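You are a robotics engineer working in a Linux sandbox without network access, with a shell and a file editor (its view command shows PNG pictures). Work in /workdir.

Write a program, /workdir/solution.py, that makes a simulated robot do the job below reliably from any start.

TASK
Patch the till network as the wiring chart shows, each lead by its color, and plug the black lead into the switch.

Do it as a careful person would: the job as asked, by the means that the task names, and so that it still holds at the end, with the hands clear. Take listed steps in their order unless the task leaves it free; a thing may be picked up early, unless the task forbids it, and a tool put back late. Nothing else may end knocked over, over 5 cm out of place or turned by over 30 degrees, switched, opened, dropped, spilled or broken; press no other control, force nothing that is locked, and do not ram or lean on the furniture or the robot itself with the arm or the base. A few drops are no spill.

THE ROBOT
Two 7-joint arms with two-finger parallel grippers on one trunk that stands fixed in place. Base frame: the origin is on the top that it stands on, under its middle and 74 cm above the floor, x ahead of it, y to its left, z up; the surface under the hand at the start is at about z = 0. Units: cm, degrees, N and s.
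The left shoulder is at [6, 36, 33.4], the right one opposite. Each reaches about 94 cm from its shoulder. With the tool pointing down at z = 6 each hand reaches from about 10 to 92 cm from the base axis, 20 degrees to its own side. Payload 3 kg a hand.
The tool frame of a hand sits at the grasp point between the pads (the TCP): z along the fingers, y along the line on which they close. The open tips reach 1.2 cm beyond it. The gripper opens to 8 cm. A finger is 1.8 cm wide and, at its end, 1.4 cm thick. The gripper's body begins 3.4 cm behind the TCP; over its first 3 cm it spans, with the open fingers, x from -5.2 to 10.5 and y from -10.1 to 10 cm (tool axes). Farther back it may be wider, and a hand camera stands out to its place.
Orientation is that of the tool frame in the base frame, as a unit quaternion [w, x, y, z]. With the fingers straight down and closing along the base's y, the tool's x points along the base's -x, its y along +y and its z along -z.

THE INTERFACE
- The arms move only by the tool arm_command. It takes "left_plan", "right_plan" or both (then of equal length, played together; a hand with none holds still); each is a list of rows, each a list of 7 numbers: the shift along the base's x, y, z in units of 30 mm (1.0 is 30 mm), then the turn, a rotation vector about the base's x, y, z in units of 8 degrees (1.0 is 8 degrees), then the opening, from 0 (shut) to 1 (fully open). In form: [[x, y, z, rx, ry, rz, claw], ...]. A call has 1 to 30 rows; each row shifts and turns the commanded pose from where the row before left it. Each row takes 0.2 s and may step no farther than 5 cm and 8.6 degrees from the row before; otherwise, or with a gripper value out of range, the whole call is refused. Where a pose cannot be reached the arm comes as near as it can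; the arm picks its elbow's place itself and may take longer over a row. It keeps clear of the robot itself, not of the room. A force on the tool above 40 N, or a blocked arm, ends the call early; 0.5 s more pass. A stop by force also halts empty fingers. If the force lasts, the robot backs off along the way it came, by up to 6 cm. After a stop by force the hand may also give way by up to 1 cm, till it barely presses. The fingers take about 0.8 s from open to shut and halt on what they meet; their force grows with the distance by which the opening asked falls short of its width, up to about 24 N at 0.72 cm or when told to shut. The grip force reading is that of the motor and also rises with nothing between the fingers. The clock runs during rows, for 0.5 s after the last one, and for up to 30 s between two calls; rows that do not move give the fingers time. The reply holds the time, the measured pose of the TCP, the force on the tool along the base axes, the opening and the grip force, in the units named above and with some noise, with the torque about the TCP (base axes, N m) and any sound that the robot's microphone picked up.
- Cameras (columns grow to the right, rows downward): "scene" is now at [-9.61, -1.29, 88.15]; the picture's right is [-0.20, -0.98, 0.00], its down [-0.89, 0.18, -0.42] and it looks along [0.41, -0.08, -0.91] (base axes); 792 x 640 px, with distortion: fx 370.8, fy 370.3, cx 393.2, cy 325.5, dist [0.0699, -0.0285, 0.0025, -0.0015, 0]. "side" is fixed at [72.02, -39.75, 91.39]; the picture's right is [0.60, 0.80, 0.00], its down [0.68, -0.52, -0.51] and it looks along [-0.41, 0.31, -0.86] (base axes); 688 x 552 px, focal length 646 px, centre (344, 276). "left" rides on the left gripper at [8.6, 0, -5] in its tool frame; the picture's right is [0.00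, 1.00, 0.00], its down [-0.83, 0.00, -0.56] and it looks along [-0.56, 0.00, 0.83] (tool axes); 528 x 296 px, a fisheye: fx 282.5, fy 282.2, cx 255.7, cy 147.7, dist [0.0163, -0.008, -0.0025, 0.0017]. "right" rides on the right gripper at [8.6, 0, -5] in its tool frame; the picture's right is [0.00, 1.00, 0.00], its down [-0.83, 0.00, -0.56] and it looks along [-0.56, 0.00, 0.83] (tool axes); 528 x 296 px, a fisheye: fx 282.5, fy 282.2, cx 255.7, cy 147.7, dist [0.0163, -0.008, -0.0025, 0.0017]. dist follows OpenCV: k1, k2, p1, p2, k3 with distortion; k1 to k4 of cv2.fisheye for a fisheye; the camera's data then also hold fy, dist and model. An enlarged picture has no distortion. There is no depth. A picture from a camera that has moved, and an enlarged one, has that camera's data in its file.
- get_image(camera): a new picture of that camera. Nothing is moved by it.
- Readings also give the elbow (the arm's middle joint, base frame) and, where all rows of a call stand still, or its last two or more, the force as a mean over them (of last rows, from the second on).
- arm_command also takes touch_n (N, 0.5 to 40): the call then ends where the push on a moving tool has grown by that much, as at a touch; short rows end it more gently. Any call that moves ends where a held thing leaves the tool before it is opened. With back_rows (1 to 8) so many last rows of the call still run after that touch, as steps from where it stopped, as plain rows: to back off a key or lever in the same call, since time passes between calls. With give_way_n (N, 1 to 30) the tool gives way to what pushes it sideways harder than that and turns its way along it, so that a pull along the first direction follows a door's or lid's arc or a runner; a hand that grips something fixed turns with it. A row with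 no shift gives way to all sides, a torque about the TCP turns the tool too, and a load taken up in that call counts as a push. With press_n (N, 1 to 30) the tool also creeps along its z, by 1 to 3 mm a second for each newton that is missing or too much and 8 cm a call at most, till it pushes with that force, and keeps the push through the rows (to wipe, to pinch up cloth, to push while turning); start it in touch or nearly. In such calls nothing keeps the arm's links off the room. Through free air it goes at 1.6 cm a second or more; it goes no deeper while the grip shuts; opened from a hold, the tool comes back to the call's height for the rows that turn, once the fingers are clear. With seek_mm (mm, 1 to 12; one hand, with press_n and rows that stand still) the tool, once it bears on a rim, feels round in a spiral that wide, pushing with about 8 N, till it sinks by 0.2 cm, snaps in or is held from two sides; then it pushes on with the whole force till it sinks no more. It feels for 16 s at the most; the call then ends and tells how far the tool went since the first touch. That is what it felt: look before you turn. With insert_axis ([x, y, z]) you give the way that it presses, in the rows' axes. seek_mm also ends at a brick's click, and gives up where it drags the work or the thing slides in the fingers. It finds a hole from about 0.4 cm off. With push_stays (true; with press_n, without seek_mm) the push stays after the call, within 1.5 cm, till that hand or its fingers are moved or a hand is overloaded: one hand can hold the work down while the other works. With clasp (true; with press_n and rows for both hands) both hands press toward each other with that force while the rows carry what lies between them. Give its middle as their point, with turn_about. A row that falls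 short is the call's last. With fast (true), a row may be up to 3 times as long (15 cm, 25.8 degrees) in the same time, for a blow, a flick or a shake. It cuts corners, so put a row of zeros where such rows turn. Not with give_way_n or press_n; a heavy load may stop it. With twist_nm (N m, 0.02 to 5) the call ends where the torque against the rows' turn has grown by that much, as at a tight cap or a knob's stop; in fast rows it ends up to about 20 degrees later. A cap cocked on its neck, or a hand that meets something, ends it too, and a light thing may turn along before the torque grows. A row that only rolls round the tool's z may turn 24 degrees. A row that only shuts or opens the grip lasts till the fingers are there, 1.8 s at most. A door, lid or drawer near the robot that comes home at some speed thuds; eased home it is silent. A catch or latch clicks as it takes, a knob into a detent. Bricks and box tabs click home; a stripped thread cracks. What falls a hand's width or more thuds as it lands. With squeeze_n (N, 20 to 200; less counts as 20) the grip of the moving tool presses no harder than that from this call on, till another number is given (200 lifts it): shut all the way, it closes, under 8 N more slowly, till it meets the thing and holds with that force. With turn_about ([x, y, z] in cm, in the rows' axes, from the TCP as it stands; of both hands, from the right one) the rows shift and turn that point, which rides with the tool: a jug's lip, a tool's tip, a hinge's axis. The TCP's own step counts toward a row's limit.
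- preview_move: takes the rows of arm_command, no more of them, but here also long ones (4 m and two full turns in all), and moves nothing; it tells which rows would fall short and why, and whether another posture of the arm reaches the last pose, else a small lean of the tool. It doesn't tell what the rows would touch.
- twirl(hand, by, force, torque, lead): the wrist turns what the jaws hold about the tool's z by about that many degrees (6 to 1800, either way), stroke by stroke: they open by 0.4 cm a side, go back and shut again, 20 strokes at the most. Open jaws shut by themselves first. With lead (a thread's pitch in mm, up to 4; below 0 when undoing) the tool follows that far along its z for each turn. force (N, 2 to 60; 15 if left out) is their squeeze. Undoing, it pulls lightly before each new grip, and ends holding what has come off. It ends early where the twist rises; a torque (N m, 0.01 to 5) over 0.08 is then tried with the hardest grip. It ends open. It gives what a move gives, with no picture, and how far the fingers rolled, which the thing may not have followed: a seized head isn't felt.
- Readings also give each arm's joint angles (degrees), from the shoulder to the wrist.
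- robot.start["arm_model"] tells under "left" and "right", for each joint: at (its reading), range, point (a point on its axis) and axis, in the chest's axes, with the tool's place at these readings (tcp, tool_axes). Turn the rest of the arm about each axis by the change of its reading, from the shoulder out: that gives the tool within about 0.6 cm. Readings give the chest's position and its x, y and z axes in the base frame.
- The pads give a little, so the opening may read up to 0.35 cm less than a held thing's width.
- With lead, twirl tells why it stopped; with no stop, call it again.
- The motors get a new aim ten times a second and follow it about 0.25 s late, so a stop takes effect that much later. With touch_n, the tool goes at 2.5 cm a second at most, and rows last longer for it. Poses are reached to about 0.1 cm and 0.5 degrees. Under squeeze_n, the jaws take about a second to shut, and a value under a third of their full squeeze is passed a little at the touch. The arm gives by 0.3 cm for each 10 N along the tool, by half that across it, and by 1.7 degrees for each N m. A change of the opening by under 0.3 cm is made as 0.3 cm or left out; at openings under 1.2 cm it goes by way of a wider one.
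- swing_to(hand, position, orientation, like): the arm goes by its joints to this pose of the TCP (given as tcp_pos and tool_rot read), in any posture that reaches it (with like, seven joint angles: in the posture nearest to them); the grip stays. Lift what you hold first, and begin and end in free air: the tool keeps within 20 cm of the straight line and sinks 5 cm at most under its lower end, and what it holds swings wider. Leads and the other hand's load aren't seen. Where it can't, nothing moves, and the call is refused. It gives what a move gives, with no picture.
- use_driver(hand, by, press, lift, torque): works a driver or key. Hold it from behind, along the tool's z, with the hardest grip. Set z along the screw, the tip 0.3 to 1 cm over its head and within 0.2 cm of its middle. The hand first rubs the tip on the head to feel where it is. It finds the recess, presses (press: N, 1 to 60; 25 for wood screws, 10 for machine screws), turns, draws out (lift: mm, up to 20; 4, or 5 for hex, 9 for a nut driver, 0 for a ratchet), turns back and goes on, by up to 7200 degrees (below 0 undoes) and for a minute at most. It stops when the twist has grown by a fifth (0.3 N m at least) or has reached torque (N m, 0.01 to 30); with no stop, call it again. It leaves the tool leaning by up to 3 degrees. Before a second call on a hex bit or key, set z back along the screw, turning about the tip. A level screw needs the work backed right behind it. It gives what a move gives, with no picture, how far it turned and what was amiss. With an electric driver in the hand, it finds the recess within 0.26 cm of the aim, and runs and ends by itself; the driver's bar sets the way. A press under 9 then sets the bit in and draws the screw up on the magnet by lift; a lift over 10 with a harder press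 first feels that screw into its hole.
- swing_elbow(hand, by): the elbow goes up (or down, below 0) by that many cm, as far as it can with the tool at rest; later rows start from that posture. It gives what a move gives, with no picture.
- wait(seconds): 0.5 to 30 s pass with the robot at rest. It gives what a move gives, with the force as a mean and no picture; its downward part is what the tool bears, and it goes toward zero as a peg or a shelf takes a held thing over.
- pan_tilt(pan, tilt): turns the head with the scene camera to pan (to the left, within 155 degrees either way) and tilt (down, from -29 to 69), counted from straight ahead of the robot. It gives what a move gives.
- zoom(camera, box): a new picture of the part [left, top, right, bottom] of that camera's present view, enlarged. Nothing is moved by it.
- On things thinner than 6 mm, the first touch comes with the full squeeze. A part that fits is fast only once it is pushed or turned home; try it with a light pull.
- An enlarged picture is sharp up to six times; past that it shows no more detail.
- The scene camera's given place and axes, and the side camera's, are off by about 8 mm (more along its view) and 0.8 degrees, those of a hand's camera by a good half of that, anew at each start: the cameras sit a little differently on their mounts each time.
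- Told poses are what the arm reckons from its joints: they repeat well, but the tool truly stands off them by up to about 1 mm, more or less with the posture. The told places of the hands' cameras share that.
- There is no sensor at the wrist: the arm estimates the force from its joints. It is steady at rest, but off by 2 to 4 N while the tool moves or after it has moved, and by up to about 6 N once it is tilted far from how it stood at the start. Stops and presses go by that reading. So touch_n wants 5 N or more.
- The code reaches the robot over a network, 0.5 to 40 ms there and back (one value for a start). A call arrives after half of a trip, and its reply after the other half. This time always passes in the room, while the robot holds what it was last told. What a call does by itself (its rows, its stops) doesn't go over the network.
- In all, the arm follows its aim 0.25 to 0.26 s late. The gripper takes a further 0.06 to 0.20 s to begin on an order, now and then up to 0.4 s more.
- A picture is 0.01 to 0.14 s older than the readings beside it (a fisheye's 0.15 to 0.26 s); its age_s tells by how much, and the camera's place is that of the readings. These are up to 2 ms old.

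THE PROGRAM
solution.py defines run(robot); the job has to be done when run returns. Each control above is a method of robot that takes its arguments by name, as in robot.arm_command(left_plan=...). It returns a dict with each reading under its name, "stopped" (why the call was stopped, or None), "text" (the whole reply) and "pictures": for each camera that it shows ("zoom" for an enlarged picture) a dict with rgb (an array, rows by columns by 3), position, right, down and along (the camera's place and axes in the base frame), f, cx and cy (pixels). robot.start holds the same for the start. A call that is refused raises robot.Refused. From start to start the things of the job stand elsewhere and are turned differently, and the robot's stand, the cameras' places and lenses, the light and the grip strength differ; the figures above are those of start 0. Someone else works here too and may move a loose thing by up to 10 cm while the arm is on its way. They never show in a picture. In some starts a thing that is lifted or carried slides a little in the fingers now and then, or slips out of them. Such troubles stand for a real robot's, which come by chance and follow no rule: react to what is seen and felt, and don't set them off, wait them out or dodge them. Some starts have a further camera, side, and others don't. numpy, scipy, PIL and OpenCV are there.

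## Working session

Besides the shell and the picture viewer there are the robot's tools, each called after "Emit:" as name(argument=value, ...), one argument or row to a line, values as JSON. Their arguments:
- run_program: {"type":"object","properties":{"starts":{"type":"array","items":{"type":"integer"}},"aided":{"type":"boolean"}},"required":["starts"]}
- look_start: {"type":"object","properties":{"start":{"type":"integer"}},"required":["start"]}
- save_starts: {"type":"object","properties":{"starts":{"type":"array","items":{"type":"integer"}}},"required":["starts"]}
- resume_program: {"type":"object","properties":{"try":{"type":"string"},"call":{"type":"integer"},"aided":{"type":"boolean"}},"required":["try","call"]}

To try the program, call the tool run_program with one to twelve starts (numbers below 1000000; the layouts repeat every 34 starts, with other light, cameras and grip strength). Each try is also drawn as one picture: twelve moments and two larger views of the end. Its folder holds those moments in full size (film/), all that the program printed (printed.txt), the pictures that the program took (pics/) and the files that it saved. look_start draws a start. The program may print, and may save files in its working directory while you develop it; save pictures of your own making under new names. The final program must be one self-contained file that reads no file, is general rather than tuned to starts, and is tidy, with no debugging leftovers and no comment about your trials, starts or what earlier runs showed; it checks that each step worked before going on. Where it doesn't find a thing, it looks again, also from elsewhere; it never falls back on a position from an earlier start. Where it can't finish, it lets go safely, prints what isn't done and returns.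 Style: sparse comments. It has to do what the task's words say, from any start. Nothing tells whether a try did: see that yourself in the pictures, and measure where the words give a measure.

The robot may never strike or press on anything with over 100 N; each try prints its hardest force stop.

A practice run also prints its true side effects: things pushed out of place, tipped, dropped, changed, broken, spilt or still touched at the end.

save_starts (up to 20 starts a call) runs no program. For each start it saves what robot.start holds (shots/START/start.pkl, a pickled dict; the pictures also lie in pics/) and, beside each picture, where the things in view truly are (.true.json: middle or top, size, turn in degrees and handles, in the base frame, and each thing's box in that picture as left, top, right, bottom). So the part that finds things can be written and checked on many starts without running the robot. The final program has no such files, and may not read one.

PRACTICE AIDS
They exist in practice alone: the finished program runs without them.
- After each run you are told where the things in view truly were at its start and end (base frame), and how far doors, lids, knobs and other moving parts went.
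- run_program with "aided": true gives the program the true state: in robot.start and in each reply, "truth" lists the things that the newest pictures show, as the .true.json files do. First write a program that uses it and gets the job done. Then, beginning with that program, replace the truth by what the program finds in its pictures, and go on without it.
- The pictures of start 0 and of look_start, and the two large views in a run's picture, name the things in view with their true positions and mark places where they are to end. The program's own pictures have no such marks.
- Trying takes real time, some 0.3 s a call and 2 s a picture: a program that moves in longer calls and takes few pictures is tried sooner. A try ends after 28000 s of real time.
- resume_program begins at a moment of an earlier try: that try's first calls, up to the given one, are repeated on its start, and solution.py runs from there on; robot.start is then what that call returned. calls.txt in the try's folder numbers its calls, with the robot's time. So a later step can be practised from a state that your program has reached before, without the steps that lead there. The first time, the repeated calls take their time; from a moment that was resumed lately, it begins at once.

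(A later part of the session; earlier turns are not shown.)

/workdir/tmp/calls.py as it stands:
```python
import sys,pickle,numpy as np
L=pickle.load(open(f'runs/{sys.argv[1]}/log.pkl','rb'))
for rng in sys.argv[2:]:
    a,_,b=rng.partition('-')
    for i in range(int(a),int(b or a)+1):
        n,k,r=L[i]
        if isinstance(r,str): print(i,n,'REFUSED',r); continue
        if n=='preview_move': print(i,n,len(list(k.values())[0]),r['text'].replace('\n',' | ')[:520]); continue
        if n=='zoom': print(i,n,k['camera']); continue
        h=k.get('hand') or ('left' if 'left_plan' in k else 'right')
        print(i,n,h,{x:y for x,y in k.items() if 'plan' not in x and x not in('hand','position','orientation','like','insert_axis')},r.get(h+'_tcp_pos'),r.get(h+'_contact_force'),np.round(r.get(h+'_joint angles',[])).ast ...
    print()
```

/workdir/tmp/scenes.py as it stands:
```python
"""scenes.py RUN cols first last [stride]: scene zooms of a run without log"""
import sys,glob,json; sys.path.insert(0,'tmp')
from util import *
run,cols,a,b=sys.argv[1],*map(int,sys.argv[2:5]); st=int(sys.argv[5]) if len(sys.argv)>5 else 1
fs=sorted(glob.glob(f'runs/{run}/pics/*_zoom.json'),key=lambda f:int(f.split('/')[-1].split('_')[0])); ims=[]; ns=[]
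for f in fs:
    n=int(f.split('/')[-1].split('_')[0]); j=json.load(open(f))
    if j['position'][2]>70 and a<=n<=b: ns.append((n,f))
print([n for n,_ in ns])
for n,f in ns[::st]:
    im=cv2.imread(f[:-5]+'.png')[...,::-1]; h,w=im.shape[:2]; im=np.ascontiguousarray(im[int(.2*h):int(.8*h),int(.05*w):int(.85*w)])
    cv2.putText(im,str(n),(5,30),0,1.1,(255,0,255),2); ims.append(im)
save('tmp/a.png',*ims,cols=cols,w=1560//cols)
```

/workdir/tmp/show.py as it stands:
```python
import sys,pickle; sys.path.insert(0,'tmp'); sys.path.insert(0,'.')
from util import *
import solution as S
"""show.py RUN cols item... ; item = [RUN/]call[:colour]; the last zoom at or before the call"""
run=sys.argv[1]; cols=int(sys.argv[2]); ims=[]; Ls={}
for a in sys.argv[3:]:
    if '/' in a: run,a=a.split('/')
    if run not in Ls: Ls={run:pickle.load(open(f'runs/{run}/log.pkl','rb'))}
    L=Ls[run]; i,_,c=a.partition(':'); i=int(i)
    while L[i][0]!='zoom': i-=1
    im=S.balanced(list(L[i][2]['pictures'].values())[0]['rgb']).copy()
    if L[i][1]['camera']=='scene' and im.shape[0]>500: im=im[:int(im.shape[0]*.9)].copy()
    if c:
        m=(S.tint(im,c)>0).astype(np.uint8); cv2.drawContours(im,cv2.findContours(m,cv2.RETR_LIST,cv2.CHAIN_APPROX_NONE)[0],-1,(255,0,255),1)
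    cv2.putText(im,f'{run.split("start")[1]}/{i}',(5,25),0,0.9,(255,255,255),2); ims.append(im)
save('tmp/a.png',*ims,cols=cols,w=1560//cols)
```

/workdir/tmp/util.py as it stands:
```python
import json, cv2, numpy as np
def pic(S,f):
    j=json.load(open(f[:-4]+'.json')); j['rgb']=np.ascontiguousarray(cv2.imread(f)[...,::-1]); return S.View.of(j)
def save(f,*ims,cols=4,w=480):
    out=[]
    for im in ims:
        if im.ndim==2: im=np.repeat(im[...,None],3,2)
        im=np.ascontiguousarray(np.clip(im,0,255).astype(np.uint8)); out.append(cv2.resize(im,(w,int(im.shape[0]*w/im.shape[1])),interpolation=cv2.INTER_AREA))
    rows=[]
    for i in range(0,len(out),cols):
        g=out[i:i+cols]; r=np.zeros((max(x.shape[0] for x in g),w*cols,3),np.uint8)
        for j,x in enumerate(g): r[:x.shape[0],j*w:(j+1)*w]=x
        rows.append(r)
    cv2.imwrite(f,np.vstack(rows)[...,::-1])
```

View /workdir/tmp/a.png

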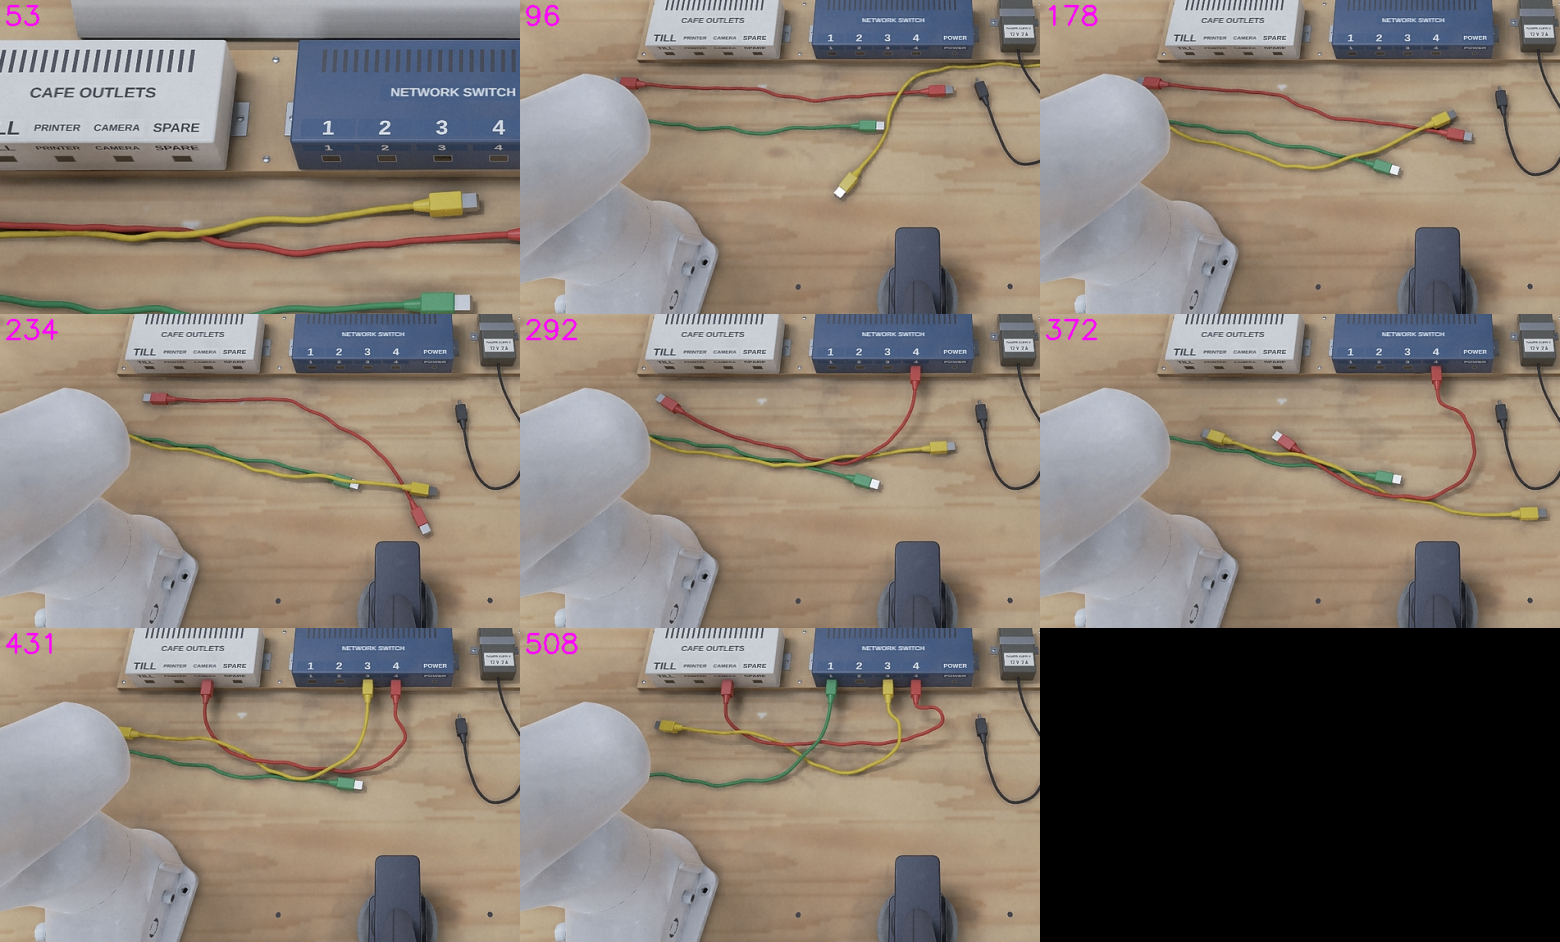

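```bash
cd /workdir; sed -n 244,330p runs/039_start1047/detail.txt | cut -c1-200; python3 tmp/scenes.py 039_start1047 3 508 1300 3 2>&1 | tail -3
```

```text
[412 866s]    depth 1.084 pitch 0 True [ 1.58 -0.04  0.28 -0.49 -4.62 -0.25] [-4.5 -1.4  0.3] []
[413 867s] plugged {2, 4, 6, 7} home {2, 4, 6, 7}
[417 886s]    option 17.6 yellow 0 [-6.65  4.25 80.5 ] cable left [ -8.96 -31.53   1.26 -23.     0.     0.  ] 2.0 False
[417 886s]    option 36.1 green 1 [-12.34  13.96  84.6 ] cable right [-14.39 -12.74   1.42  97.5   12.     0.  ] 2.0 False
[422 901s]    option 17.6 yellow 0 [-6.65  4.25 80.5 ] cable left [ -8.96 -31.53   1.26 -23.     0.     0.  ] 2.0 False
[422 901s]    option 28.4 green 1 [-11.27  14.49  76.14] plug left [ -11.62   13.07    1.51 -103.86   14.      0.  ] 3.0 False
[422 901s] DO yellow 0 cable left [ -9. -32.   1. -23.   0.   0.] False
[428 909s]    plan cable [ -9.07 -31.97   2.22 -22.64   0.     0.  ] 2.0 17.263
[431 912s]    plan cable [ -9.01 -32.     2.14 -23.03   0.     0.  ] 2.0 17.041
[433 915s]    down [-0.04 -0.02 -0.04] [-1.8 -0.9  0.4]
[434 916s]    width 0.41
[434 916s] pulls [[ -7.02 -36.52   3.84  18.97   0.     0.  ]]
   # 440 stopped in row 3 (left hand): the force on the tool changed by as much as was asked []
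   # 443 stopped in row 3 (left hand): the force on the tool changed by as much as was asked []
   # 445 stopped in row 8 (left hand): the force on the tool changed by as much as was asked []
   # 446 stopped in row 3 (left hand): the force on the tool changed by as much as was asked []
   # 449 stopped in row 5 (left hand): the force on the tool changed by as much as was asked []
   # 451 stopped in row 6 (left hand): the force on the tool changed by as much as was asked []
   # 452 stopped in row 3 (left hand): the force on the tool changed by as much as was asked []
[456 946s]    snagged [np.float64(0.0), np.float64(0.0), np.float64(0.0)] [ -6.99 -36.45  11.01  18.63   0.13   0.09] [ 0.3  0.5 -0.9]
[456 946s] plugged {2, 4, 6, 7} home {2, 4, 6, 7}
[460 960s]    option 13.8 yellow 0 [-5.91  1.27 82.41] cable right [-12.5  -23.5    1.26  69.66   0.     0.  ] 2.0 False
[460 960s]    option 35.1 green 1 [-12.51  13.92  85.2 ] cable right [-13.13 -18.26   1.26 127.5    0.     0.  ] 2.0 False
[465 974s]    option 17.9 yellow 0 [-5.91  1.27 82.41] cable right [-13.31 -26.38   1.26  86.16   0.     0.  ] 2.0 False
[465 974s]    option 28.4 green 1 [-11.25  14.38  76.19] plug left [-11.58  13.04   1.57  76.19 -20.     0.  ] 3.0 False
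[465 974s] DO yellow 0 cable right [-13. -26.   1.  86.   0.   0.] False
[471 982s]    plan cable [-13.33 -26.38   1.26  84.2    0.     0.  ] 2.0 12.582
[474 984s]    plan cable [-13.35 -26.37   1.26  84.2    0.     0.  ] 2.0 12.581
[476 987s]    down [ 0.01 -0.02  0.07] [0.7 0.9 2.3]
[477 988s]    width 0.36
[477 988s] pulls [[-10.08 -41.64   2.96 147.2    0.     0.  ]]
[485 1003s]    snagged [np.float64(0.0), np.float64(0.0), np.float64(0.0)] [-10.15 -41.68  11.01 147.11  -0.08  -0.14] [ 1.5  1.1 -1. ]
[485 1003s] plugged {2, 4, 6, 7} home {2, 4, 6, 7}
[489 1017s]    option 14.0 yellow 0 [ -9.75 -12.98  85.  ] cable right [-12.69 -35.68   1.26  78.24   0.     0.  ] 2.0 False
[489 1017s]    option 35.5 green 1 [-13.25  13.85  88.2 ] cable right [-14.45 -15.41   1.42  95.99  12.     0.  ] 2.0 False
[494 1030s]    option 14.0 yellow 0 [ -9.75 -12.98  85.  ] cable right [-12.69 -35.68   1.26  78.24   0.     0.  ] 2.0 False
[494 1030s]    option 28.4 green 1 [-11.3   14.32  76.74] plug left [-11.62  12.98   1.57  76.74 -20.     0.  ] 3.0 False
[494 1030s] DO yellow 0 cable right [-13. -36.   1.  78.   0.   0.] False
[500 1038s]    plan cable [-12.67 -35.69   1.26  74.36   0.     0.  ] 2.0 10.868
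[503 1041s]    plan cable [-12.68 -35.68   1.26  74.36   0.     0.  ] 2.0 10.862
[505 1044s]    down [-0.01  0.06  0.02] [-0.9  0.1  3.2]
[506 1045s]    width 0.38
[506 1045s] pulls [[ -9.76 -39.29   2.96  95.36   0.     0.  ]]
[513 1054s]    snagged [np.float64(0.0), np.float64(0.0), np.float64(0.0)] [ -9.72 -39.28  10.93  95.26   0.08  -0.08] [ 0.   2.7 -0.5]
[513 1054s] plugged {2, 4, 6, 7} home {2, 4, 6, 7}
[517 1068s]    option 14.8 yellow 0 [ -9.85 -15.1   92.5 ] cable left [ -12.44  -34.53    1.26 -120.5     0.      0.  ] 2.0 False
[517 1068s]    option 35.5 green 1 [-13.1   13.85  87.6 ] cable right [-14.46 -15.4    1.42  96.    12.     0.  ] 2.0 False
[522 1082s]    option 14.8 yellow 0 [ -9.85 -15.1   92.5 ] cable left [ -12.44  -34.53    1.26 -120.5     0.      0.  ] 2.0 False
[522 1082s]    option 28.5 green 1 [-11.3   14.27  76.32] plug left [-11.62  12.93   1.57  76.32 -20.     0.  ] 3.0 False
[522 1082s] DO yellow 0 cable left [ -12.  -35.    1. -120.    0.    0.] False
[528 1091s]    plan cable [ -13.43  -36.27    1.26 -118.26    0.      0.  ] 2.0 13.071
[531 1093s]    plan cable [ -13.43  -36.27    1.26 -118.27    0.      0.  ] 2.0 11.821
[533 1096s]    down [-0.01 -0.08  0.04] [-0.7 -2.4  2.4]
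[534 1097s]    width 0.36
[534 1097s] pulls [[-10.1  -40.12   2.96 -97.27   0.     0.  ]]
[541 1107s]    snagged [np.float64(0.0), np.float64(0.0), np.float64(0.0)] [-10.16 -40.1   10.99 -97.31  -0.01   0.16] [-2.6 -0.3 -1.6]
[541 1107s] plugged {2, 4, 6, 7} home {2, 4, 6, 7}
[545 1122s]    option 15.4 yellow 0 [-10.16 -16.68  98.  ] cable right [-12.69 -40.2    1.26  98.     0.     0.  ] 2.0 False
[545 1122s]    option 35.5 green 1 [-13.25  13.82  88.2 ] cable right [-14.48 -15.42   1.42  96.    12.     0.  ] 2.0 False
[550 1136s]    option 15.4 yellow 0 [-10.16 -16.68  98.  ] cable right [-12.69 -40.2    1.26  98.     0.     0.  ] 2.0 False
[550 1136s]    option 28.4 green 1 [-11.33  14.31  76.9 ] plug left [-11.65  12.97   1.57  76.9  -20.     0.  ] 3.0 False
[550 1136s] DO yellow 0 cable right [-13. -40.   1.  98.   0.   0.] False
[556 1145s]    plan cable [-12.79 -40.21   1.26  95.23   0.     0.  ] 2.0 11.193
[559 1147s]    plan cable [-12.74 -40.21   1.26  94.66   0.     0.  ] 2.0 11.168
[561 1150s]    down [ 0.   -0.06  0.05] [0.9 2.8 0.4]
[562 1151s]    width 0.34
[562 1151s] pulls [[ -9.39 -42.25   2.96 108.66   0.     0.  ]]
[569 1160s]    snagged [np.float64(0.0), np.float64(0.0), np.float64(0.0)] [ -9.44 -42.25  10.92 108.54   0.03   0.16] [ 0.2  2.6 -2. ]
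[569 1160s] plugged {2, 4, 6, 7} home {2, 4, 6, 7}
[573 1174s]    option 16.2 yellow 0 [-10.09 -17.54 102.5 ] cable right [-11.61 -37.12   1.26 246.5    0.     0.  ] 2.0 False
[573 1174s]    option 35.5 green 1 [-13.1   13.84  87.6 ] cable right [-14.46 -15.4    1.42  96.    12.     0.  ] 2.0 False
[578 1188s]    option 16.2 yellow 0 [-10.09 -17.54 102.5 ] cable right [-11.61 -37.12   1.26 246.5    0.     0.  ] 2.0 False
[578 1188s]    option 28.5 green 1 [-11.32  14.29  76.67] plug left [-11.64  12.95   1.57  76.67 -20.     0.  ] 3.0 False
[578 1188s] DO yellow 0 cable right [-12. -37.   1. 246.   0.   0.] False
[584 1198s]    plan cable [-12.38 -38.96   1.26 248.64   0.     0.  ] 2.0 12.851
[587 1201s]    plan cable [-12.36 -38.97   1.26 248.64   0.     0.  ] 2.0 11.866
[589 1204s]    down [ 0.   -0.02  0.  ] [-1.1 -1.3  9.8]
   # 590 stopped in row 1 (right hand): the force on the tool passed its limit at 59 N (the readings are from after the []
[590 1206s]    width 0.34
[590 1206s] pulls [[ -9.45 -41.02   2.96 255.64   0.     0.  ]]
[597 1216s]    snagged [np.float64(0.0), np.float64(0.0), np.float64(0.0)] [ -9.49 -41.03  11.11 255.61  -0.3   -0.2 ] [-0.8  1.2 -1.7]
[597 1216s] plugged {2, 4, 6, 7} home {2, 4, 6, 7}
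[601 1232s]    option 16.6 yellow 0 [-10.05 -17.42 100.  ] cable right [-11.44 -37.08   1.26  67.     0.     0.  ] 2.0 False
[601 1232s]    option 35.5 green 1 [-13.25  13.84  88.2 ] cable right [-14.48 -15.41   1.42  96.75  12.     0.  ] 2.0 False
[606 1246s]    option 16.6 yellow 0 [-10.05 -17.42 100.  ] cable right [-11.44 -37.08   1.26  67.     0.     0.  ] 2.0 False
[606 1246s]    option 28.5 green 1 [-11.33  14.3   76.25] plug left [-11.66  12.96   1.57  76.25 -20.     0.  ] 3.0 False
[606 1246s] DO yellow 0 cable right [-11. -37.   1.  67.   0.   0.] False
[508, 538, 567, 596, 625, 654, 683, 712, 740, 769, 798, 829, 858, 887, 908, 937, 965, 994, 1022, 1051, 1079, 1108, 1137, 1165, 1189, 1213, 1241, 1270, 1298]
```

View /workdir/tmp/a.png

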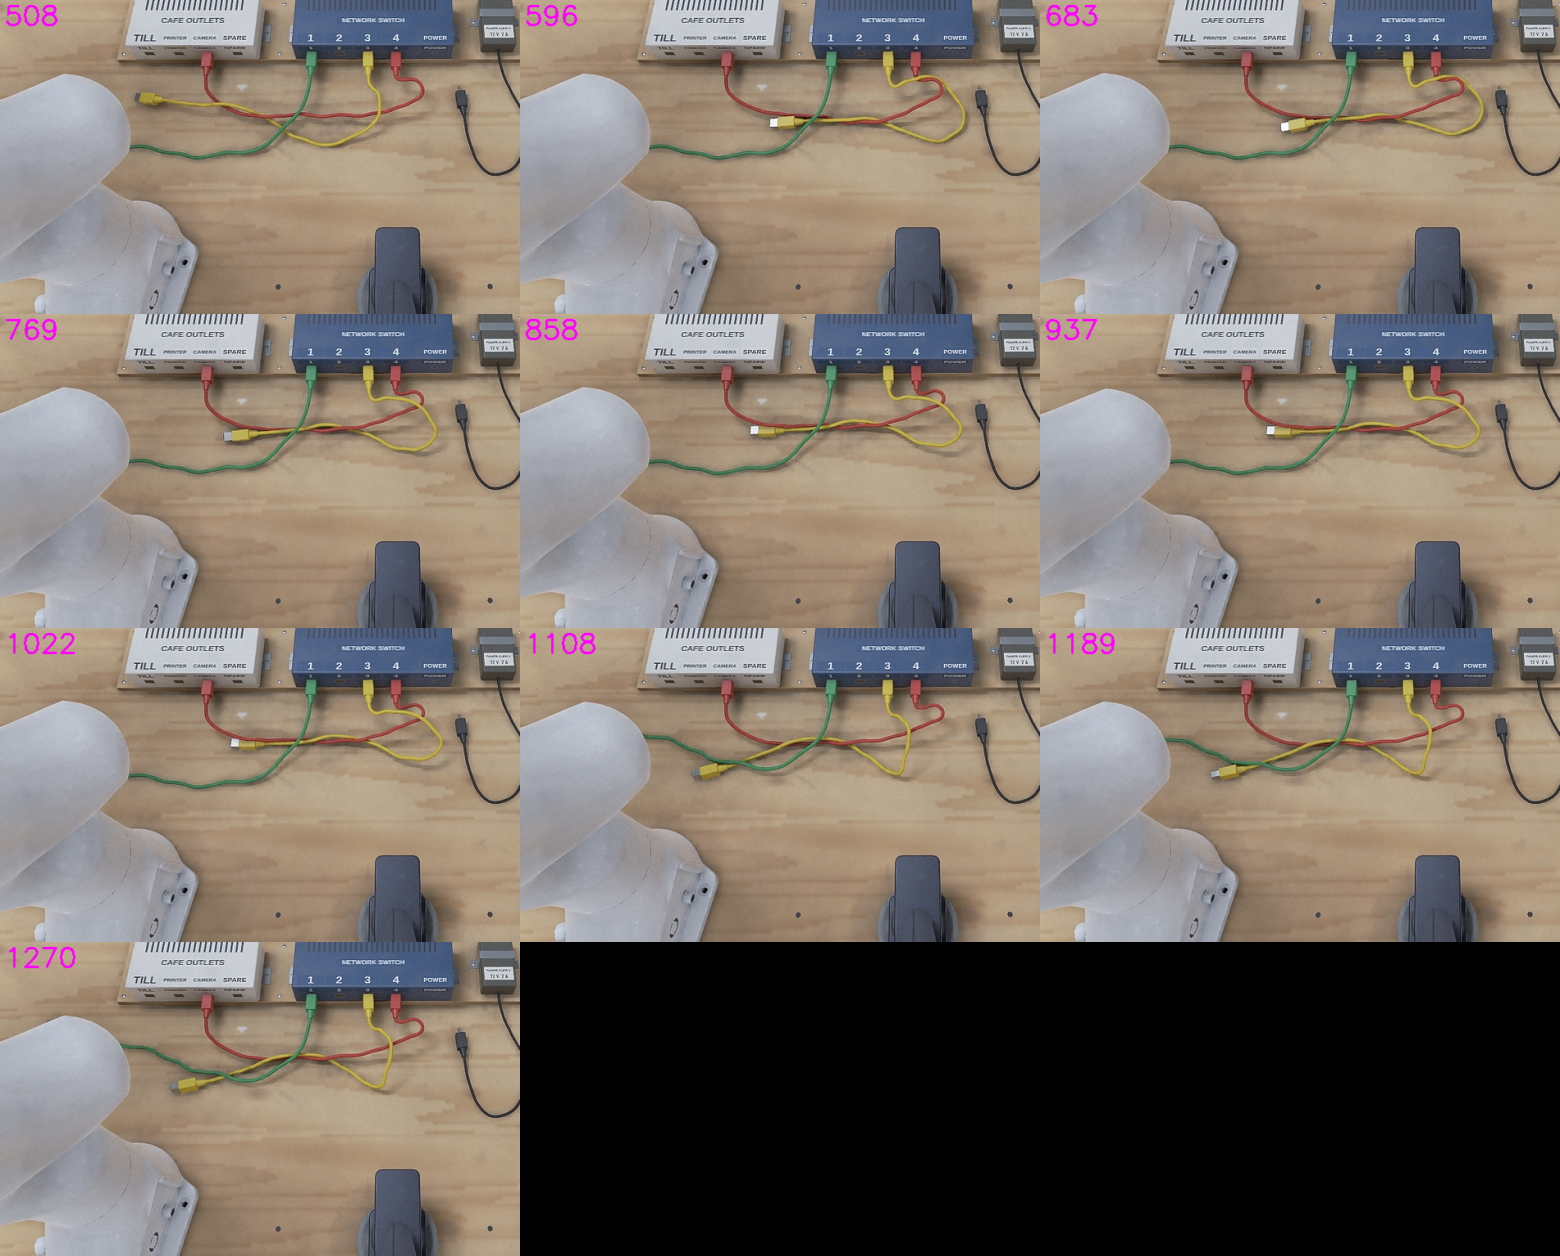

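```bash
cd /workdir; cat tmp/lib.py; cat tmp/t_state.py; cat tmp/state.py; cat src/dbg.py; grep -n "def wound" -A22 src/p2_leads.py; grep -n "def crowding" -A8 src/*.py; grep -n "def covered" -A12 src/*.py; grep -n "def lie" -A8 src/*.py
```

```text
"""lib.py RUN... : stores the job's state at each scene survey in tmp/lib/RUN.pkl"""
import sys, importlib.util, io, contextlib, os, copy; sys.path.insert(0,'tmp')
from replay import *
os.makedirs('tmp/lib',exist_ok=True)
for run in sys.argv[1:]:
    sp=importlib.util.spec_from_file_location('S',f'runs/{run}/solution.py'); S=importlib.util.module_from_spec(sp); sys.modules['S']=S; sp.loader.exec_module(S)
    out=[]; r=Fake('runs/'+run); I=S.Job.survey
    def survey(j,view,colours,known):
        if not known and r.log[r.i][1].get('camera')=='scene' and not (out and r.i-out[-1]['call']<3):
            out.append(dict(run=run,call=r.i,view=(view.rgb,view.f,view.centre,view.T),colours=list(colours),board=j.board,ports=j.ports,wiring=j.wiring,plugged=set(j.plugged),home=set(j.home),doubts=dict(getattr(j,'doubts',{})),start={k:v for k,v in r.start.items() if k!='pictures'}))
        return I(j,view,colours,known)
    S.Job.survey=survey
    try:
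        with contextlib.redirect_stdout(io.StringIO()): S.run(r)
    except End: pass
    pickle.dump((r.start['pictures'],out),open(f'tmp/lib/{run}.pkl','wb')); print(run,len(out),r.i,len(r.log))
"""t_state.py RUN/CALL ... : draws traces and the chosen grasp with the current solution"""
from st import *
from util import *
import time
ims=[]
for a in sys.argv[1:]:
    run,c=a.split('/'); pics,out=pickle.load(open(f'tmp/lib/{run}.pkl','rb')); c=min((s['call'] for s in out),key=lambda x:abs(x-int(c)))
    for s,j,v in states(run,[c]):
        print('==',run,c); t=time.time()
        ends=j.survey(v,[c for c in S.COLOURS if set(j.wiring[c])-j.plugged],[]); g=j.choose(ends); im=v.rgb.copy()
        P=lambda xy:np.round(v.project(np.c_[xy,np.full(len(xy),0.6)])).astype(np.int32)
        for p,port in ends:
            cv2.polylines(im,[P(p.cable)],False,(255,0,255),1); cv2.circle(im,tuple(map(int,P(p.pose[None,:2])[0])),4,(255,255,255),1)
        def hand(h,col): cv2.polylines(im,[P(S.apply(S.frame(h*[1,1,1,1,0,0]),[[.9,2.4,0],[.9,-2.4,0],[-.9,-2.4,0],[-3,0,0],[-.9,2.4,0]])[:,:2])],True,col,1)
        if g:
            hand(g.hand,(0,0,255))
            if g.kind!='slide' and not g.direct:
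                anchor,limit=j.anchor(g.plug,g.port)
                d=j.pulls(g,anchor+[3,0]) if g.kind=='cable' and g.beyond>limit/2 else j.destinations(g,66*(g.kind=='turn'))
                if len(d): hand(d[0],(0,255,255))
        print('time',round(time.time()-t,1))
        b=P(np.array([[3,18],[3,-72],[-35,18],[-35,-72]])); x0,y0=np.maximum(b.min(0),0); x1,y1=b.max(0); im=im[y0:y1,x0:x1].copy()
        cv2.putText(im,f'{run[9:]}/{c}',(5,20),0,0.7,(255,255,255),2); ims.append(im)
save('tmp/a.png',*ims,cols=2 if len(ims)<=6 else 3,w=780 if len(ims)<=6 else 520)
"""state.py RUN/CALL ... : writes src/st.py with the job's states at those calls, for resume_program"""
import sys, importlib.util, io, contextlib; sys.path.insert(0,'tmp')
from replay import *
L=lambda a:np.round(a,5).tolist(); D={}
for a in sys.argv[1:]:
    run,call=a.split('/'); call=int(call)
    sp=importlib.util.spec_from_file_location('S',f'runs/{run}/solution.py'); S=importlib.util.module_from_spec(sp); sys.modules['S']=S; sp.loader.exec_module(S)
    J=[]; I=S.Job.__init__
    def init(s,r): J.append(s); I(s,r)
    S.Job.__init__=init
    r=Fake('runs/'+run,call)
    try:
        with contextlib.redirect_stdout(io.StringIO()): S.run(r)
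    except End: pass
    j=J[0]; t=r.log[call][2]['time_s']
    D[t]=dict(chest=L(r.start['chest position']),board=L(j.board),ports=L(j.ports),fix=L(j.scene_fix),mounts=[L(a.mount) for a in j.arms],wiring=j.wiring,plugged=[int(x) for x in j.plugged],home=[int(x) for x in j.home],doubts=dict(j.doubts))
    print(a,r.log[call][0],t,j.plugged,j.home,[l for l in open(f'runs/{run}/calls.txt') if l.split() and l.split()[0].rstrip(':.')==str(call)][:1])
open('src/st.py','w').write(f'''

def restored(robot):
    D = {D}
    d = D[min(D, key=lambda t: abs(t - robot.start['time_s']))]
    robot.start.setdefault('chest position', d['chest'])
    robot.start['pictures'] = {{n: robot.get_image(camera=n)['pictures'][n] for n in ('left', 'right')}}
    job = Job(robot)
    job.board, job.ports, job.scene_fix = np.array(d['board']), np.array(d['ports']), np.array(d['fix'])
    job.arms[0].mount, job.arms[1].mount = map(np.array, d['mounts'])
    job.wiring, job.plugged, job.home = d['wiring'], set(d['plugged']), set(d['home'])
    job.doubts.update(d['doubts'])
    job.scene = View.of(robot.get_image(camera='scene')['pictures']['scene'])
    return job


def run(robot):
    job = restored(robot)
    job.work()
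    job.park()
    print('All leads' if len(job.home) == 7 else 'Not done', job.home)
''')


import pickle as _pickle, time as _time
np.set_printoptions(precision=2, suppress=True, linewidth=200)
class _Proxy:
    def __init__(s, r): s._r = r; s.start = r.start; s.Refused = r.Refused; s.log = [('start', {}, r.start)]; s.t = 0
    def __getattr__(s, n):
        def f(**k):
            try: r = getattr(s._r, n)(**k)
            except s.Refused as e:
                s.log.append((n, k, str(e))); print('   REFUSED', n, e); raise
            s.log.append((n, k, r)); s.t = r.get('time_s', s.t)
            if r.get('stopped') or 'heard' in r.get('text', ''): print('   #', len(s.log) - 1, str(r.get('stopped'))[:110].split('; the comm')[0], [l for l in r['text'].split('\n') if 'heard' in l])
            return r
        return f
_P = [None]
_F = []
_print = print
def print(*a):
    if getattr(_P[0] and _P[0]._r, 'replay', False) is True or not _P[0]: return _print(*a)
    if not _F: _F.append(open('detail.txt', 'w'))
    _print(*a, file=_F[0], flush=True)
    if str(a[0]).startswith(('All leads', 'Not done', 'real', 'BUG')): _print(*a)
def DBG(*a): print(f'[{len(_P[0].log)-1} {_P[0].t:.0f}s]' if _P[0] else '', *[np.round(x, 3) if isinstance(x, (float, np.floating)) else x for x in a])
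def DBGX(e):
    import traceback
    if isinstance(e, (ValueError, IndexError)): print('BUG', traceback.format_exc()[-900:])
def TRUTH(job, colour=None, near=None):
    for n, k, r in _P[0].log[::-1]:
        if isinstance(r, dict) and r.get('truth'):
            t = r['truth']; t = t['things'] if isinstance(t, dict) else t
            out = []
            for x in t:
                if 'plug' in x['name'] and (colour is None or x['name'].startswith(colour)):
                    yaw = x['yaw'] + 90; c = np.array(x['centre'], float); c[:2] += (0.7 if 'black' in x['name'] else 0.6) * heading(yaw)
                    out.append((x['name'].split()[0], np.r_[apply(inv(frame(job.board)), c), wrap(yaw - job.board[3]), x['tilt'] - 90]))
            if near is not None and out: v = coords(near); p = min((p for _, p in out), key=lambda p: norm(p[:3] - v[:3])); return f'err {wrap(v[:5] - p)}'
            return out
    return []
_run = run
def run(robot):
    p = _P[0] = _Proxy(robot); t = _time.time(); c = _time.process_time()
    try: _run(p)
    finally:
        if getattr(robot, 'replay', False) is not True: _pickle.dump(p.log, open('log.pkl', 'wb'))
        print('real', round(_time.time() - t), 'cpu', round(_time.process_time() - c), 'calls', len(p.log))
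160:def wound(plug, port, tied, keep_loops):
161-    """The plug with its yaw so counted that turning it to 0, into the port, leaves no loop in the cable."""
162-    whole = len(plug.cable) > 60 and not keep_loops
163-    line, usual = plug.cable[:-8:3] if whole else plug.cable[:1], lie(port) * (1.5 if whole and tied else 1)
164-    yaws = np.unwrap(np.r_[plug.pose[3], bearing(-np.diff(line, axis=0))], period=360)
165-    return replace(plug, pose=plug.pose + pose(yaw=usual + wrap(yaws[-1] - usual) - yaws[-1]))
166-
167-
168-def followed(view, plug):
169-    """The plug with its cable moved to where this picture shows it. Its width there tells how high it arches."""
170-    line, camera, offsets = plug.line, view.T[:3, 3], np.arange(-5, 5.01, 0.02)
171-    across = np.c_[heading(bearing(np.gradient(plug.cable, axis=0)) + 90), np.zeros(len(line))]
172-    pixels = view.project(line[:, None] + across[:, None] * offsets[:, None])
173-    cuts = ndi.map_coordinates(tint(view.rgb, plug.colour), np.moveaxis(pixels, -1, 0)[::-1], order=1, cval=1) > 0
174-    found = []
175-    for step, (cut, shown) in enumerate(zip(cuts, view.shows(pixels))):
176-        runs = [offsets[run[:, 1]] for run in blobs(cut[None]) if 12 < len(run) < 80 and shown[run[:, 1]].all()]
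177-        if runs and step > plug.hidden:
178-            run = min(runs, key=lambda run: abs(run.mean()))
179-            found.append((step, run.mean(), np.ptp(run) + 0.02))
180-    if len(found) < 6:
181-        return None
182-    steps, shift, width = ndi.median_filter(np.transpose(found), (1, 5), mode='nearest')
src/p2_leads.py:319:def crowding(counts):
src/p2_leads.py-320-    """The cost of so many marks under the fingers."""
src/p2_leads.py-321-    return np.where(counts < 3, 0, 14 + np.minimum(counts / 3, 16))
src/p2_leads.py-322-
src/p2_leads.py-323-
src/p2_leads.py-324-def finger_points(opening):
src/p2_leads.py-325-    pads = block([-0.9, 0.9], [opening / 2, opening / 2 + 1.4], [-1.2, 0.8])
src/p2_leads.py-326-    shanks = np.concatenate([block([-1, 1], [opening / 2 + 1.4 + 0.42 * (z - 0.8)], [z]) for z in (1.5, 2.2, 2.9)])
src/p2_leads.py-327-    return np.concatenate([np.r_[pads, shanks] * [1, side, 1] for side in (-1, 1)])
src/p2_leads.py:308:def covered(marks, hands, half_width, half_length=1.0):
src/p2_leads.py-309-    """How many marks lie under or between the fingers, for each pose."""
src/p2_leads.py-310-    counts = np.zeros(len(hands), int)
src/p2_leads.py-311-    if len(marks):
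src/p2_leads.py-312-        near = cKDTree(marks[:, :2]).query_ball_point(hands[:, :2], np.hypot(half_length, half_width))
src/p2_leads.py-313-        for n, hand in enumerate(hands):
src/p2_leads.py-314-            along, across = np.abs(heading(hand[3] + np.array([0, 90])) @ (marks[near[n], :2] - hand[:2]).T)
src/p2_leads.py-315-            counts[n] = np.sum((along < half_length) & (across < half_width))
src/p2_leads.py-316-    return counts
src/p2_leads.py-317-
src/p2_leads.py-318-
src/p2_leads.py-319-def crowding(counts):
src/p2_leads.py-320-    """The cost of so many marks under the fingers."""
src/p2_leads.py:155:def lie(port):
src/p2_leads.py-156-    """Which way a lead runs along the board towards that port."""
src/p2_leads.py-157-    return 90 if port in OUTLETS or port == POWER else -90
src/p2_leads.py-158-
src/p2_leads.py-159-
src/p2_leads.py-160-def wound(plug, port, tied, keep_loops):
src/p2_leads.py-161-    """The plug with its yaw so counted that turning it to 0, into the port, leaves no loop in the cable."""
src/p2_leads.py-162-    whole = len(plug.cable) > 60 and not keep_loops
src/p2_leads.py-163-    line, usual = plug.cable[:-8:3] if whole else plug.cable[:1], lie(port) * (1.5 if whole and tied else 1)
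```

```bash
cd /workdir; cat tmp/st.py; python3 tmp/lib.py 039_start1047; python3 tmp/t_state.py 039_start1047/417 039_start1047/489 039_start1047/545 039_start1047/657 039_start1047/1045 039_start1047/1150
```

```text
"""states(run) yields (state, job, view) built with the current solution"""
import sys, pickle, io, contextlib; sys.path.insert(0,'tmp'); sys.path.insert(0,'.')
import numpy as np, solution as S
class R: pass
def states(run, calls=None):
    pics,out=pickle.load(open(f'tmp/lib/{run}.pkl','rb'))
    for s in out:
        if calls and s['call'] not in calls: continue
        r=R(); r.start=dict(s['start'],pictures=pics); j=S.Job(r)
        j.board,j.ports,j.wiring,j.plugged,j.home=s['board'],s['ports'],s['wiring'],s['plugged'],s['home']; j.doubts.update(s['doubts'])
        yield s,j,S.View(S.balanced(s['view'][0]),*s['view'][1:])
039_start1047 80 2331 2332
== 039_start1047 417
    option 16.4 yellow 0 [-6.65  4.25 80.5 ] cable left [ -8.96 -31.53   1.26 -23.     0.     0.  ] 2.0 False
    option 36.1 green 1 [-12.34  13.96  84.6 ] cable right [-14.39 -12.74   1.42  97.5   12.     0.  ] 2.0 False
    option 39.0 black 8 [ -4.87 -46.54   6.18] plug left [ -6.46 -46.72   1.33   6.18   0.     0.  ] 3.0 True
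 pulls [[ -6.72 -36.79   2.96  26.     0.     0.  ]]
time 2.3
== 039_start1047 489
    option 11.1 yellow 0 [ -9.75 -12.98  85.  ] cable right [-12.69 -35.68   1.26  78.24   0.     0.  ] 2.0 False
    option 35.5 green 1 [-13.25  13.85  88.2 ] cable right [-14.45 -15.41   1.42  95.99  12.     0.  ] 2.0 False
    option 39.0 black 8 [ -4.87 -46.54   6.25] plug left [ -6.46 -46.72   1.33   6.25   0.     0.  ] 3.0 True
 pulls [[ -9.77 -39.29   2.96  99.24   0.     0.  ]]
time 1.6
== 039_start1047 545
    option 10.3 yellow 0 [-10.16 -16.68  98.  ] cable right [-12.1  -37.29   1.26  70.25   0.     0.  ] 2.0 False
    option 35.5 green 1 [-13.25  13.82  88.2 ] cable right [-14.48 -15.42   1.42  96.    12.     0.  ] 2.0 False
    option 39.7 black 8 [ -4.84 -46.53   6.07] plug left [ -6.43 -46.7    1.33   6.07   0.     0.  ] 2.2 True
 pulls [[ -9.76 -39.43   2.96  84.25   0.     0.  ]]
time 1.5
== 039_start1047 657
    option 10.6 yellow 0 [ -9.94 -15.3   96.96] cable right [-11.55 -36.79   1.26  64.71   0.     0.  ] 2.0 False
    option 35.5 green 1 [-12.52  13.78  85.2 ] cable right [-14.52 -14.92   1.42  93.    12.     0.  ] 2.0 False
    option 39.0 black 8 [ -4.87 -46.54   6.18] plug left [ -6.46 -46.72   1.33   6.18   0.     0.  ] 3.0 True
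 pulls [[ -9.43 -38.81   2.96  78.71   0.     0.  ]]
time 1.6
== 039_start1047 1045
    option 30.3 yellow 0 [-13.33  -5.93 103.33] cable right [-12.38 -31.79   1.26  54.58   0.     0.  ] 2.0 False
    option 23.4 green 1 [-6.37 14.39 83.4 ] cable right [-12.06 -17.81   1.26 117.     0.     0.  ] 1.3 False
    option 39.0 black 8 [ -4.87 -46.54   6.18] plug left [ -6.46 -46.72   1.33   6.18   0.     0.  ] 3.0 True
 pulls [[-10.24 -32.02   2.96 180.     0.     0.  ]]
time 2.1
== 039_start1047 1148
    option 30.3 yellow 0 [-13.49  -5.89 102.5 ] cable right [-12.38 -31.89   1.26  56.     0.     0.  ] 2.0 False
    option 23.4 green 1 [-6.91 14.41 83.4 ] cable right [-12.03 -17.9    1.26 117.75   0.     0.  ] 1.3 False
    option 39.0 black 8 [ -4.87 -46.54   6.25] plug left [ -6.46 -46.72   1.33   6.25   0.     0.  ] 3.0 True
 pulls [[-10.15 -31.99   2.96 180.75   0.     0.  ]]
time 2.5
```

View /workdir/tmp/a.png

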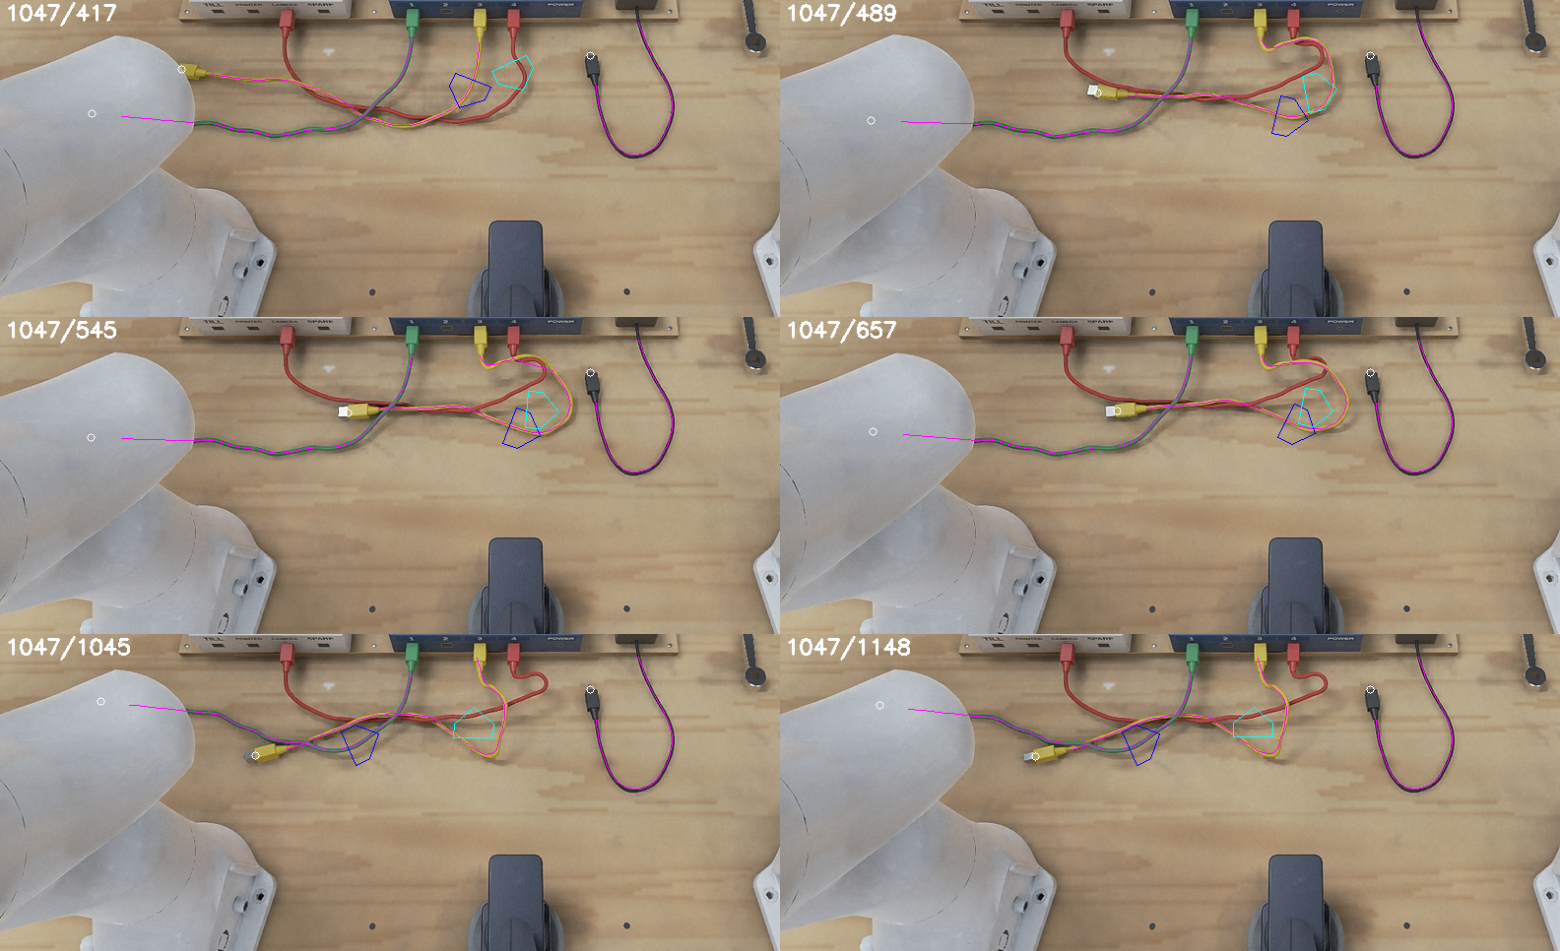

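```bash
cd /workdir; python3 tmp/calls.py 039_start1047 91-120 | cut -c1-220; sed -n 152,180p runs/039_start1047/detail.txt | cut -c1-220; python3 tmp/show.py 039_start1047 3 91 95 104 113 274 278 2>&1 | tail -2
```

```text
91 zoom right
92 preview_move 24 every row is in reach
93 arm_command right {'touch_n': 15.0} [27.89, 37.01, 6.49] [0.6, 1.1, -0.6] [47, 68, 44, 66, -47, 61, 91] None
94 arm_command right {} [28.15, 37.02, 4.49] [0.8, 1.2, 1.5] [45, 75, 48, 58, -39, 65, 82] None
95 zoom right
96 arm_command right {} [30.61, 37.16, 4.7] [-1.2, 1.8, 0.2] [49, 81, 48, 42, -34, 75, 78] None
97 arm_command right {} [31.06, 37.17, 4.63] [-0.7, 2.4, 0.7] [51, 83, 48, 36, -34, 78, 76] None
98 arm_command right {'press_n': 27, 'seek_mm': 3} [32.12, 37.22, 4.96] [-9.1, 1.3, 7.4] [56, 86, 44, 26, -29, 81, 72] None
99 arm_command right {'press_n': 30} [32.12, 37.22, 4.96] [-11.4, 0.6, 8.2] [56, 86, 44, 26, -29, 81, 72] None
100 arm_command right {'press_n': 30} [32.13, 37.21, 4.96] [-12.3, 3.9, 7.3] [56, 86, 44, 26, -29, 81, 72] None
101 arm_command right {'press_n': 2} [32.1, 37.19, 4.93] [-1.3, 7.1, 4.9] [52, 83, 45, 34, -30, 78, 74] None
102 arm_command right {} [30.76, 36.91, 4.65] [1.0, 2.2, -0.5] [49, 80, 45, 43, -31, 74, 77] None
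103 arm_command right {} [28.17, 36.93, 4.12] [0.1, 3.1, 1.0] [48, 76, 44, 52, -32, 69, 82] None
104 zoom right
105 arm_command right {} [30.65, 36.96, 3.9] [1.1, 0.5, 0.2] [50, 80, 44, 42, -30, 74, 77] None
106 arm_command right {} [31.15, 37.14, 4.13] [-1.1, 2.7, -0.7] [51, 81, 44, 40, -30, 75, 75] None
107 arm_command right {'press_n': 27, 'seek_mm': 3} [32.24, 37.17, 4.96] [-11.7, 6.7, -2.5] [54, 84, 42, 31, -27, 79, 72] None
108 arm_command right {'press_n': 30} [32.24, 37.17, 4.96] [-11.4, 6.3, -2.9] [54, 84, 42, 31, -27, 79, 72] None
109 arm_command right {'press_n': 30} [32.25, 37.17, 4.97] [-18.1, 4.6, -0.6] [55, 85, 42, 27, -26, 81, 71] None
110 arm_command right {'press_n': 2} [32.19, 37.08, 4.93] [0.1, 18.3, -7.7] [52, 82, 42, 36, -27, 77, 72] None
111 arm_command right {} [31.25, 36.86, 5.12] [-0.3, 1.8, 0.1] [50, 79, 43, 43, -27, 74, 75] None
112 arm_command right {} [28.64, 36.88, 4.15] [0.6, 1.5, -0.2] [50, 72, 38, 58, -33, 64, 85] None
113 zoom right
114 arm_command right {} [31.06, 36.84, 5.14] [0.3, 1.7, -1.1] [48, 76, 42, 49, -28, 70, 74] None
115 arm_command right {} [31.07, 37.12, 4.94] [-0.4, 2.2, -1.6] [49, 77, 42, 47, -28, 70, 73] None
116 arm_command right {'press_n': 27, 'seek_mm': 3} [32.27, 37.13, 5.01] [-1.8, -4.5, 2.5] [54, 84, 41, 30, -23, 79, 70] stopped in row 8 (right hand): the force on the tool passed its limit at 40 N (the readings are fro
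117 arm_command right {'press_n': 30} [32.27, 37.12, 5.02] [-9.0, 0.4, 2.8] [55, 85, 40, 27, -22, 80, 69] None
118 arm_command right {'press_n': 30} [32.27, 37.12, 5.02] [-9.3, 0.4, 3.3] [56, 85, 40, 27, -22, 80, 69] None
119 arm_command right {'press_n': 2} [32.26, 37.09, 5.01] [-2.5, 8.9, -0.6] [53, 83, 41, 33, -23, 78, 69] None
120 arm_command right {} [31.19, 37.02, 4.96] [0.5, 0.8, 0.9] [51, 80, 41, 40, -23, 75, 72] None

[259 559s] DO yellow 6 plug left [-12. -40.   1. -85.   0.   0.] True
[264 568s]    fit [-11.75 -41.44   0.55 -86.29  -1.58  -0.56] 0.77 1 []
[265 568s]    plan plug [-11.85 -39.85   1.33 -86.29   0.     0.  ] 3.0 0.0
[267 570s]    fit [-11.74 -41.36   0.68 -86.06  -0.87  -0.51] 1.0 1 []
[268 570s]    plan plug [-11.85 -39.76   1.33 -86.06   0.     0.  ] 3.0 0.0
[270 574s]    down [-0.03  0.01 -0.03] [-1.4 -0.3  1.3]
[271 575s]    width 1.39
[273 577s]    held [ 1.62  0.07 -0.66 -0.06 11.08  1.31] 0.98 1.39 []
[277 583s]    held [ 1.77  0.06 -0.62 -1.03 10.38 -0.1 ] 0.97 1.39 []
   # 280 stopped in row 8 (left hand): it sank and bears again, or is held from two sides []
[280 593s]    push {'press_n': 27, 'seek_mm': 3} ['the left tool went since the first touch: [0.4, 0.0, 0.18]'] [ -2.46 -32.89   4.57   0.21 -10.1    1.17] [-1.4 -3.1 -3.5]
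[280 593s]    depth 0.474 pitch 0 False [ 0.97 -0.04  0.24 -0.86  0.28  0.88] [-1.4 -3.1 -3.5] []
[283 596s]    held [ 1.76  0.03 -0.65 -0.87 10.29 -0.46] 0.98 1.39 []
   # 286 stopped in row 8 (left hand): it sank and bears again, or is held from two sides []
[286 609s]    push {'press_n': 27, 'seek_mm': 3} ['the left tool went since the first touch: [0.55, -0.04, 0.58]'] [ -2.44 -32.89   4.53   0.16 -10.44   0.59] [-3.  -2.3 -2. ]
[286 609s]    depth 0.482 pitch 0 False [ 0.98 -0.06  0.53 -0.81 -0.16 -0.03] [-3.  -2.3 -2. ] []
[289 612s]    held [ 1.71  0.03 -0.63 -0.64 10.21  0.04] 0.98 1.39 []
   # 292 stopped in row 8 (left hand): it sank and bears again, or is held from two sides []
[292 622s]    push {'press_n': 27, 'seek_mm': 3} ['the left tool went since the first touch: [0.32, -0.03, -0.02]'] [ -2.41 -32.87   4.62  -0.03 -12.06   0.92] [-2.5 -2.7 -1.1]
[292 622s]    depth 0.47 pitch 0 False [ 0.97 -0.06 -0.05 -0.67 -1.85  0.84] [-2.5 -2.7 -1.1] []
the yellow plug does not go into PORT 3; looking again
[300 637s]    snagged [np.float64(0.0), np.float64(0.0), np.float64(0.0)] [-13.   -32.8   10.94   0.1    0.11  -0.  ] [ 1.5 -1.3 -0.2]
[301 638s] plugged {7} home {7}
[305 653s]    option 82.8 yellow 0 [-8.19  6.29 78.6 ] cable right [-11.53 -13.06   1.46  63.9    0.     5.  ] 2.0 False
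[305 653s]    option 34.8 yellow 6 [-18.45 -40.92 -90.6 ] plug left [-18.43 -39.32   1.33 -90.6    0.     0.  ] 3.0 True
[305 653s]    option 65.4 green 1 [-6.26 17.16 77.08] cable right [-14.72 -19.92   1.26  74.08   0.     0.  ] 2.0 False
[305 653s]    option 16.8 green 4 [-16.29 -30.52 -96.92] plug left [-16.1  -28.93   1.85 -96.92   0.     0.  ] 3.0 True
[305 653s]    option 15.1 red 2 [-4.73  1.37 55.48] cable right [-11.85 -30.26   1.26 119.98   0.     0.  ] 2.0 False
[305 653s] DO red 2 cable right [-12. -30.   1. 120.   0.   0.] False
```

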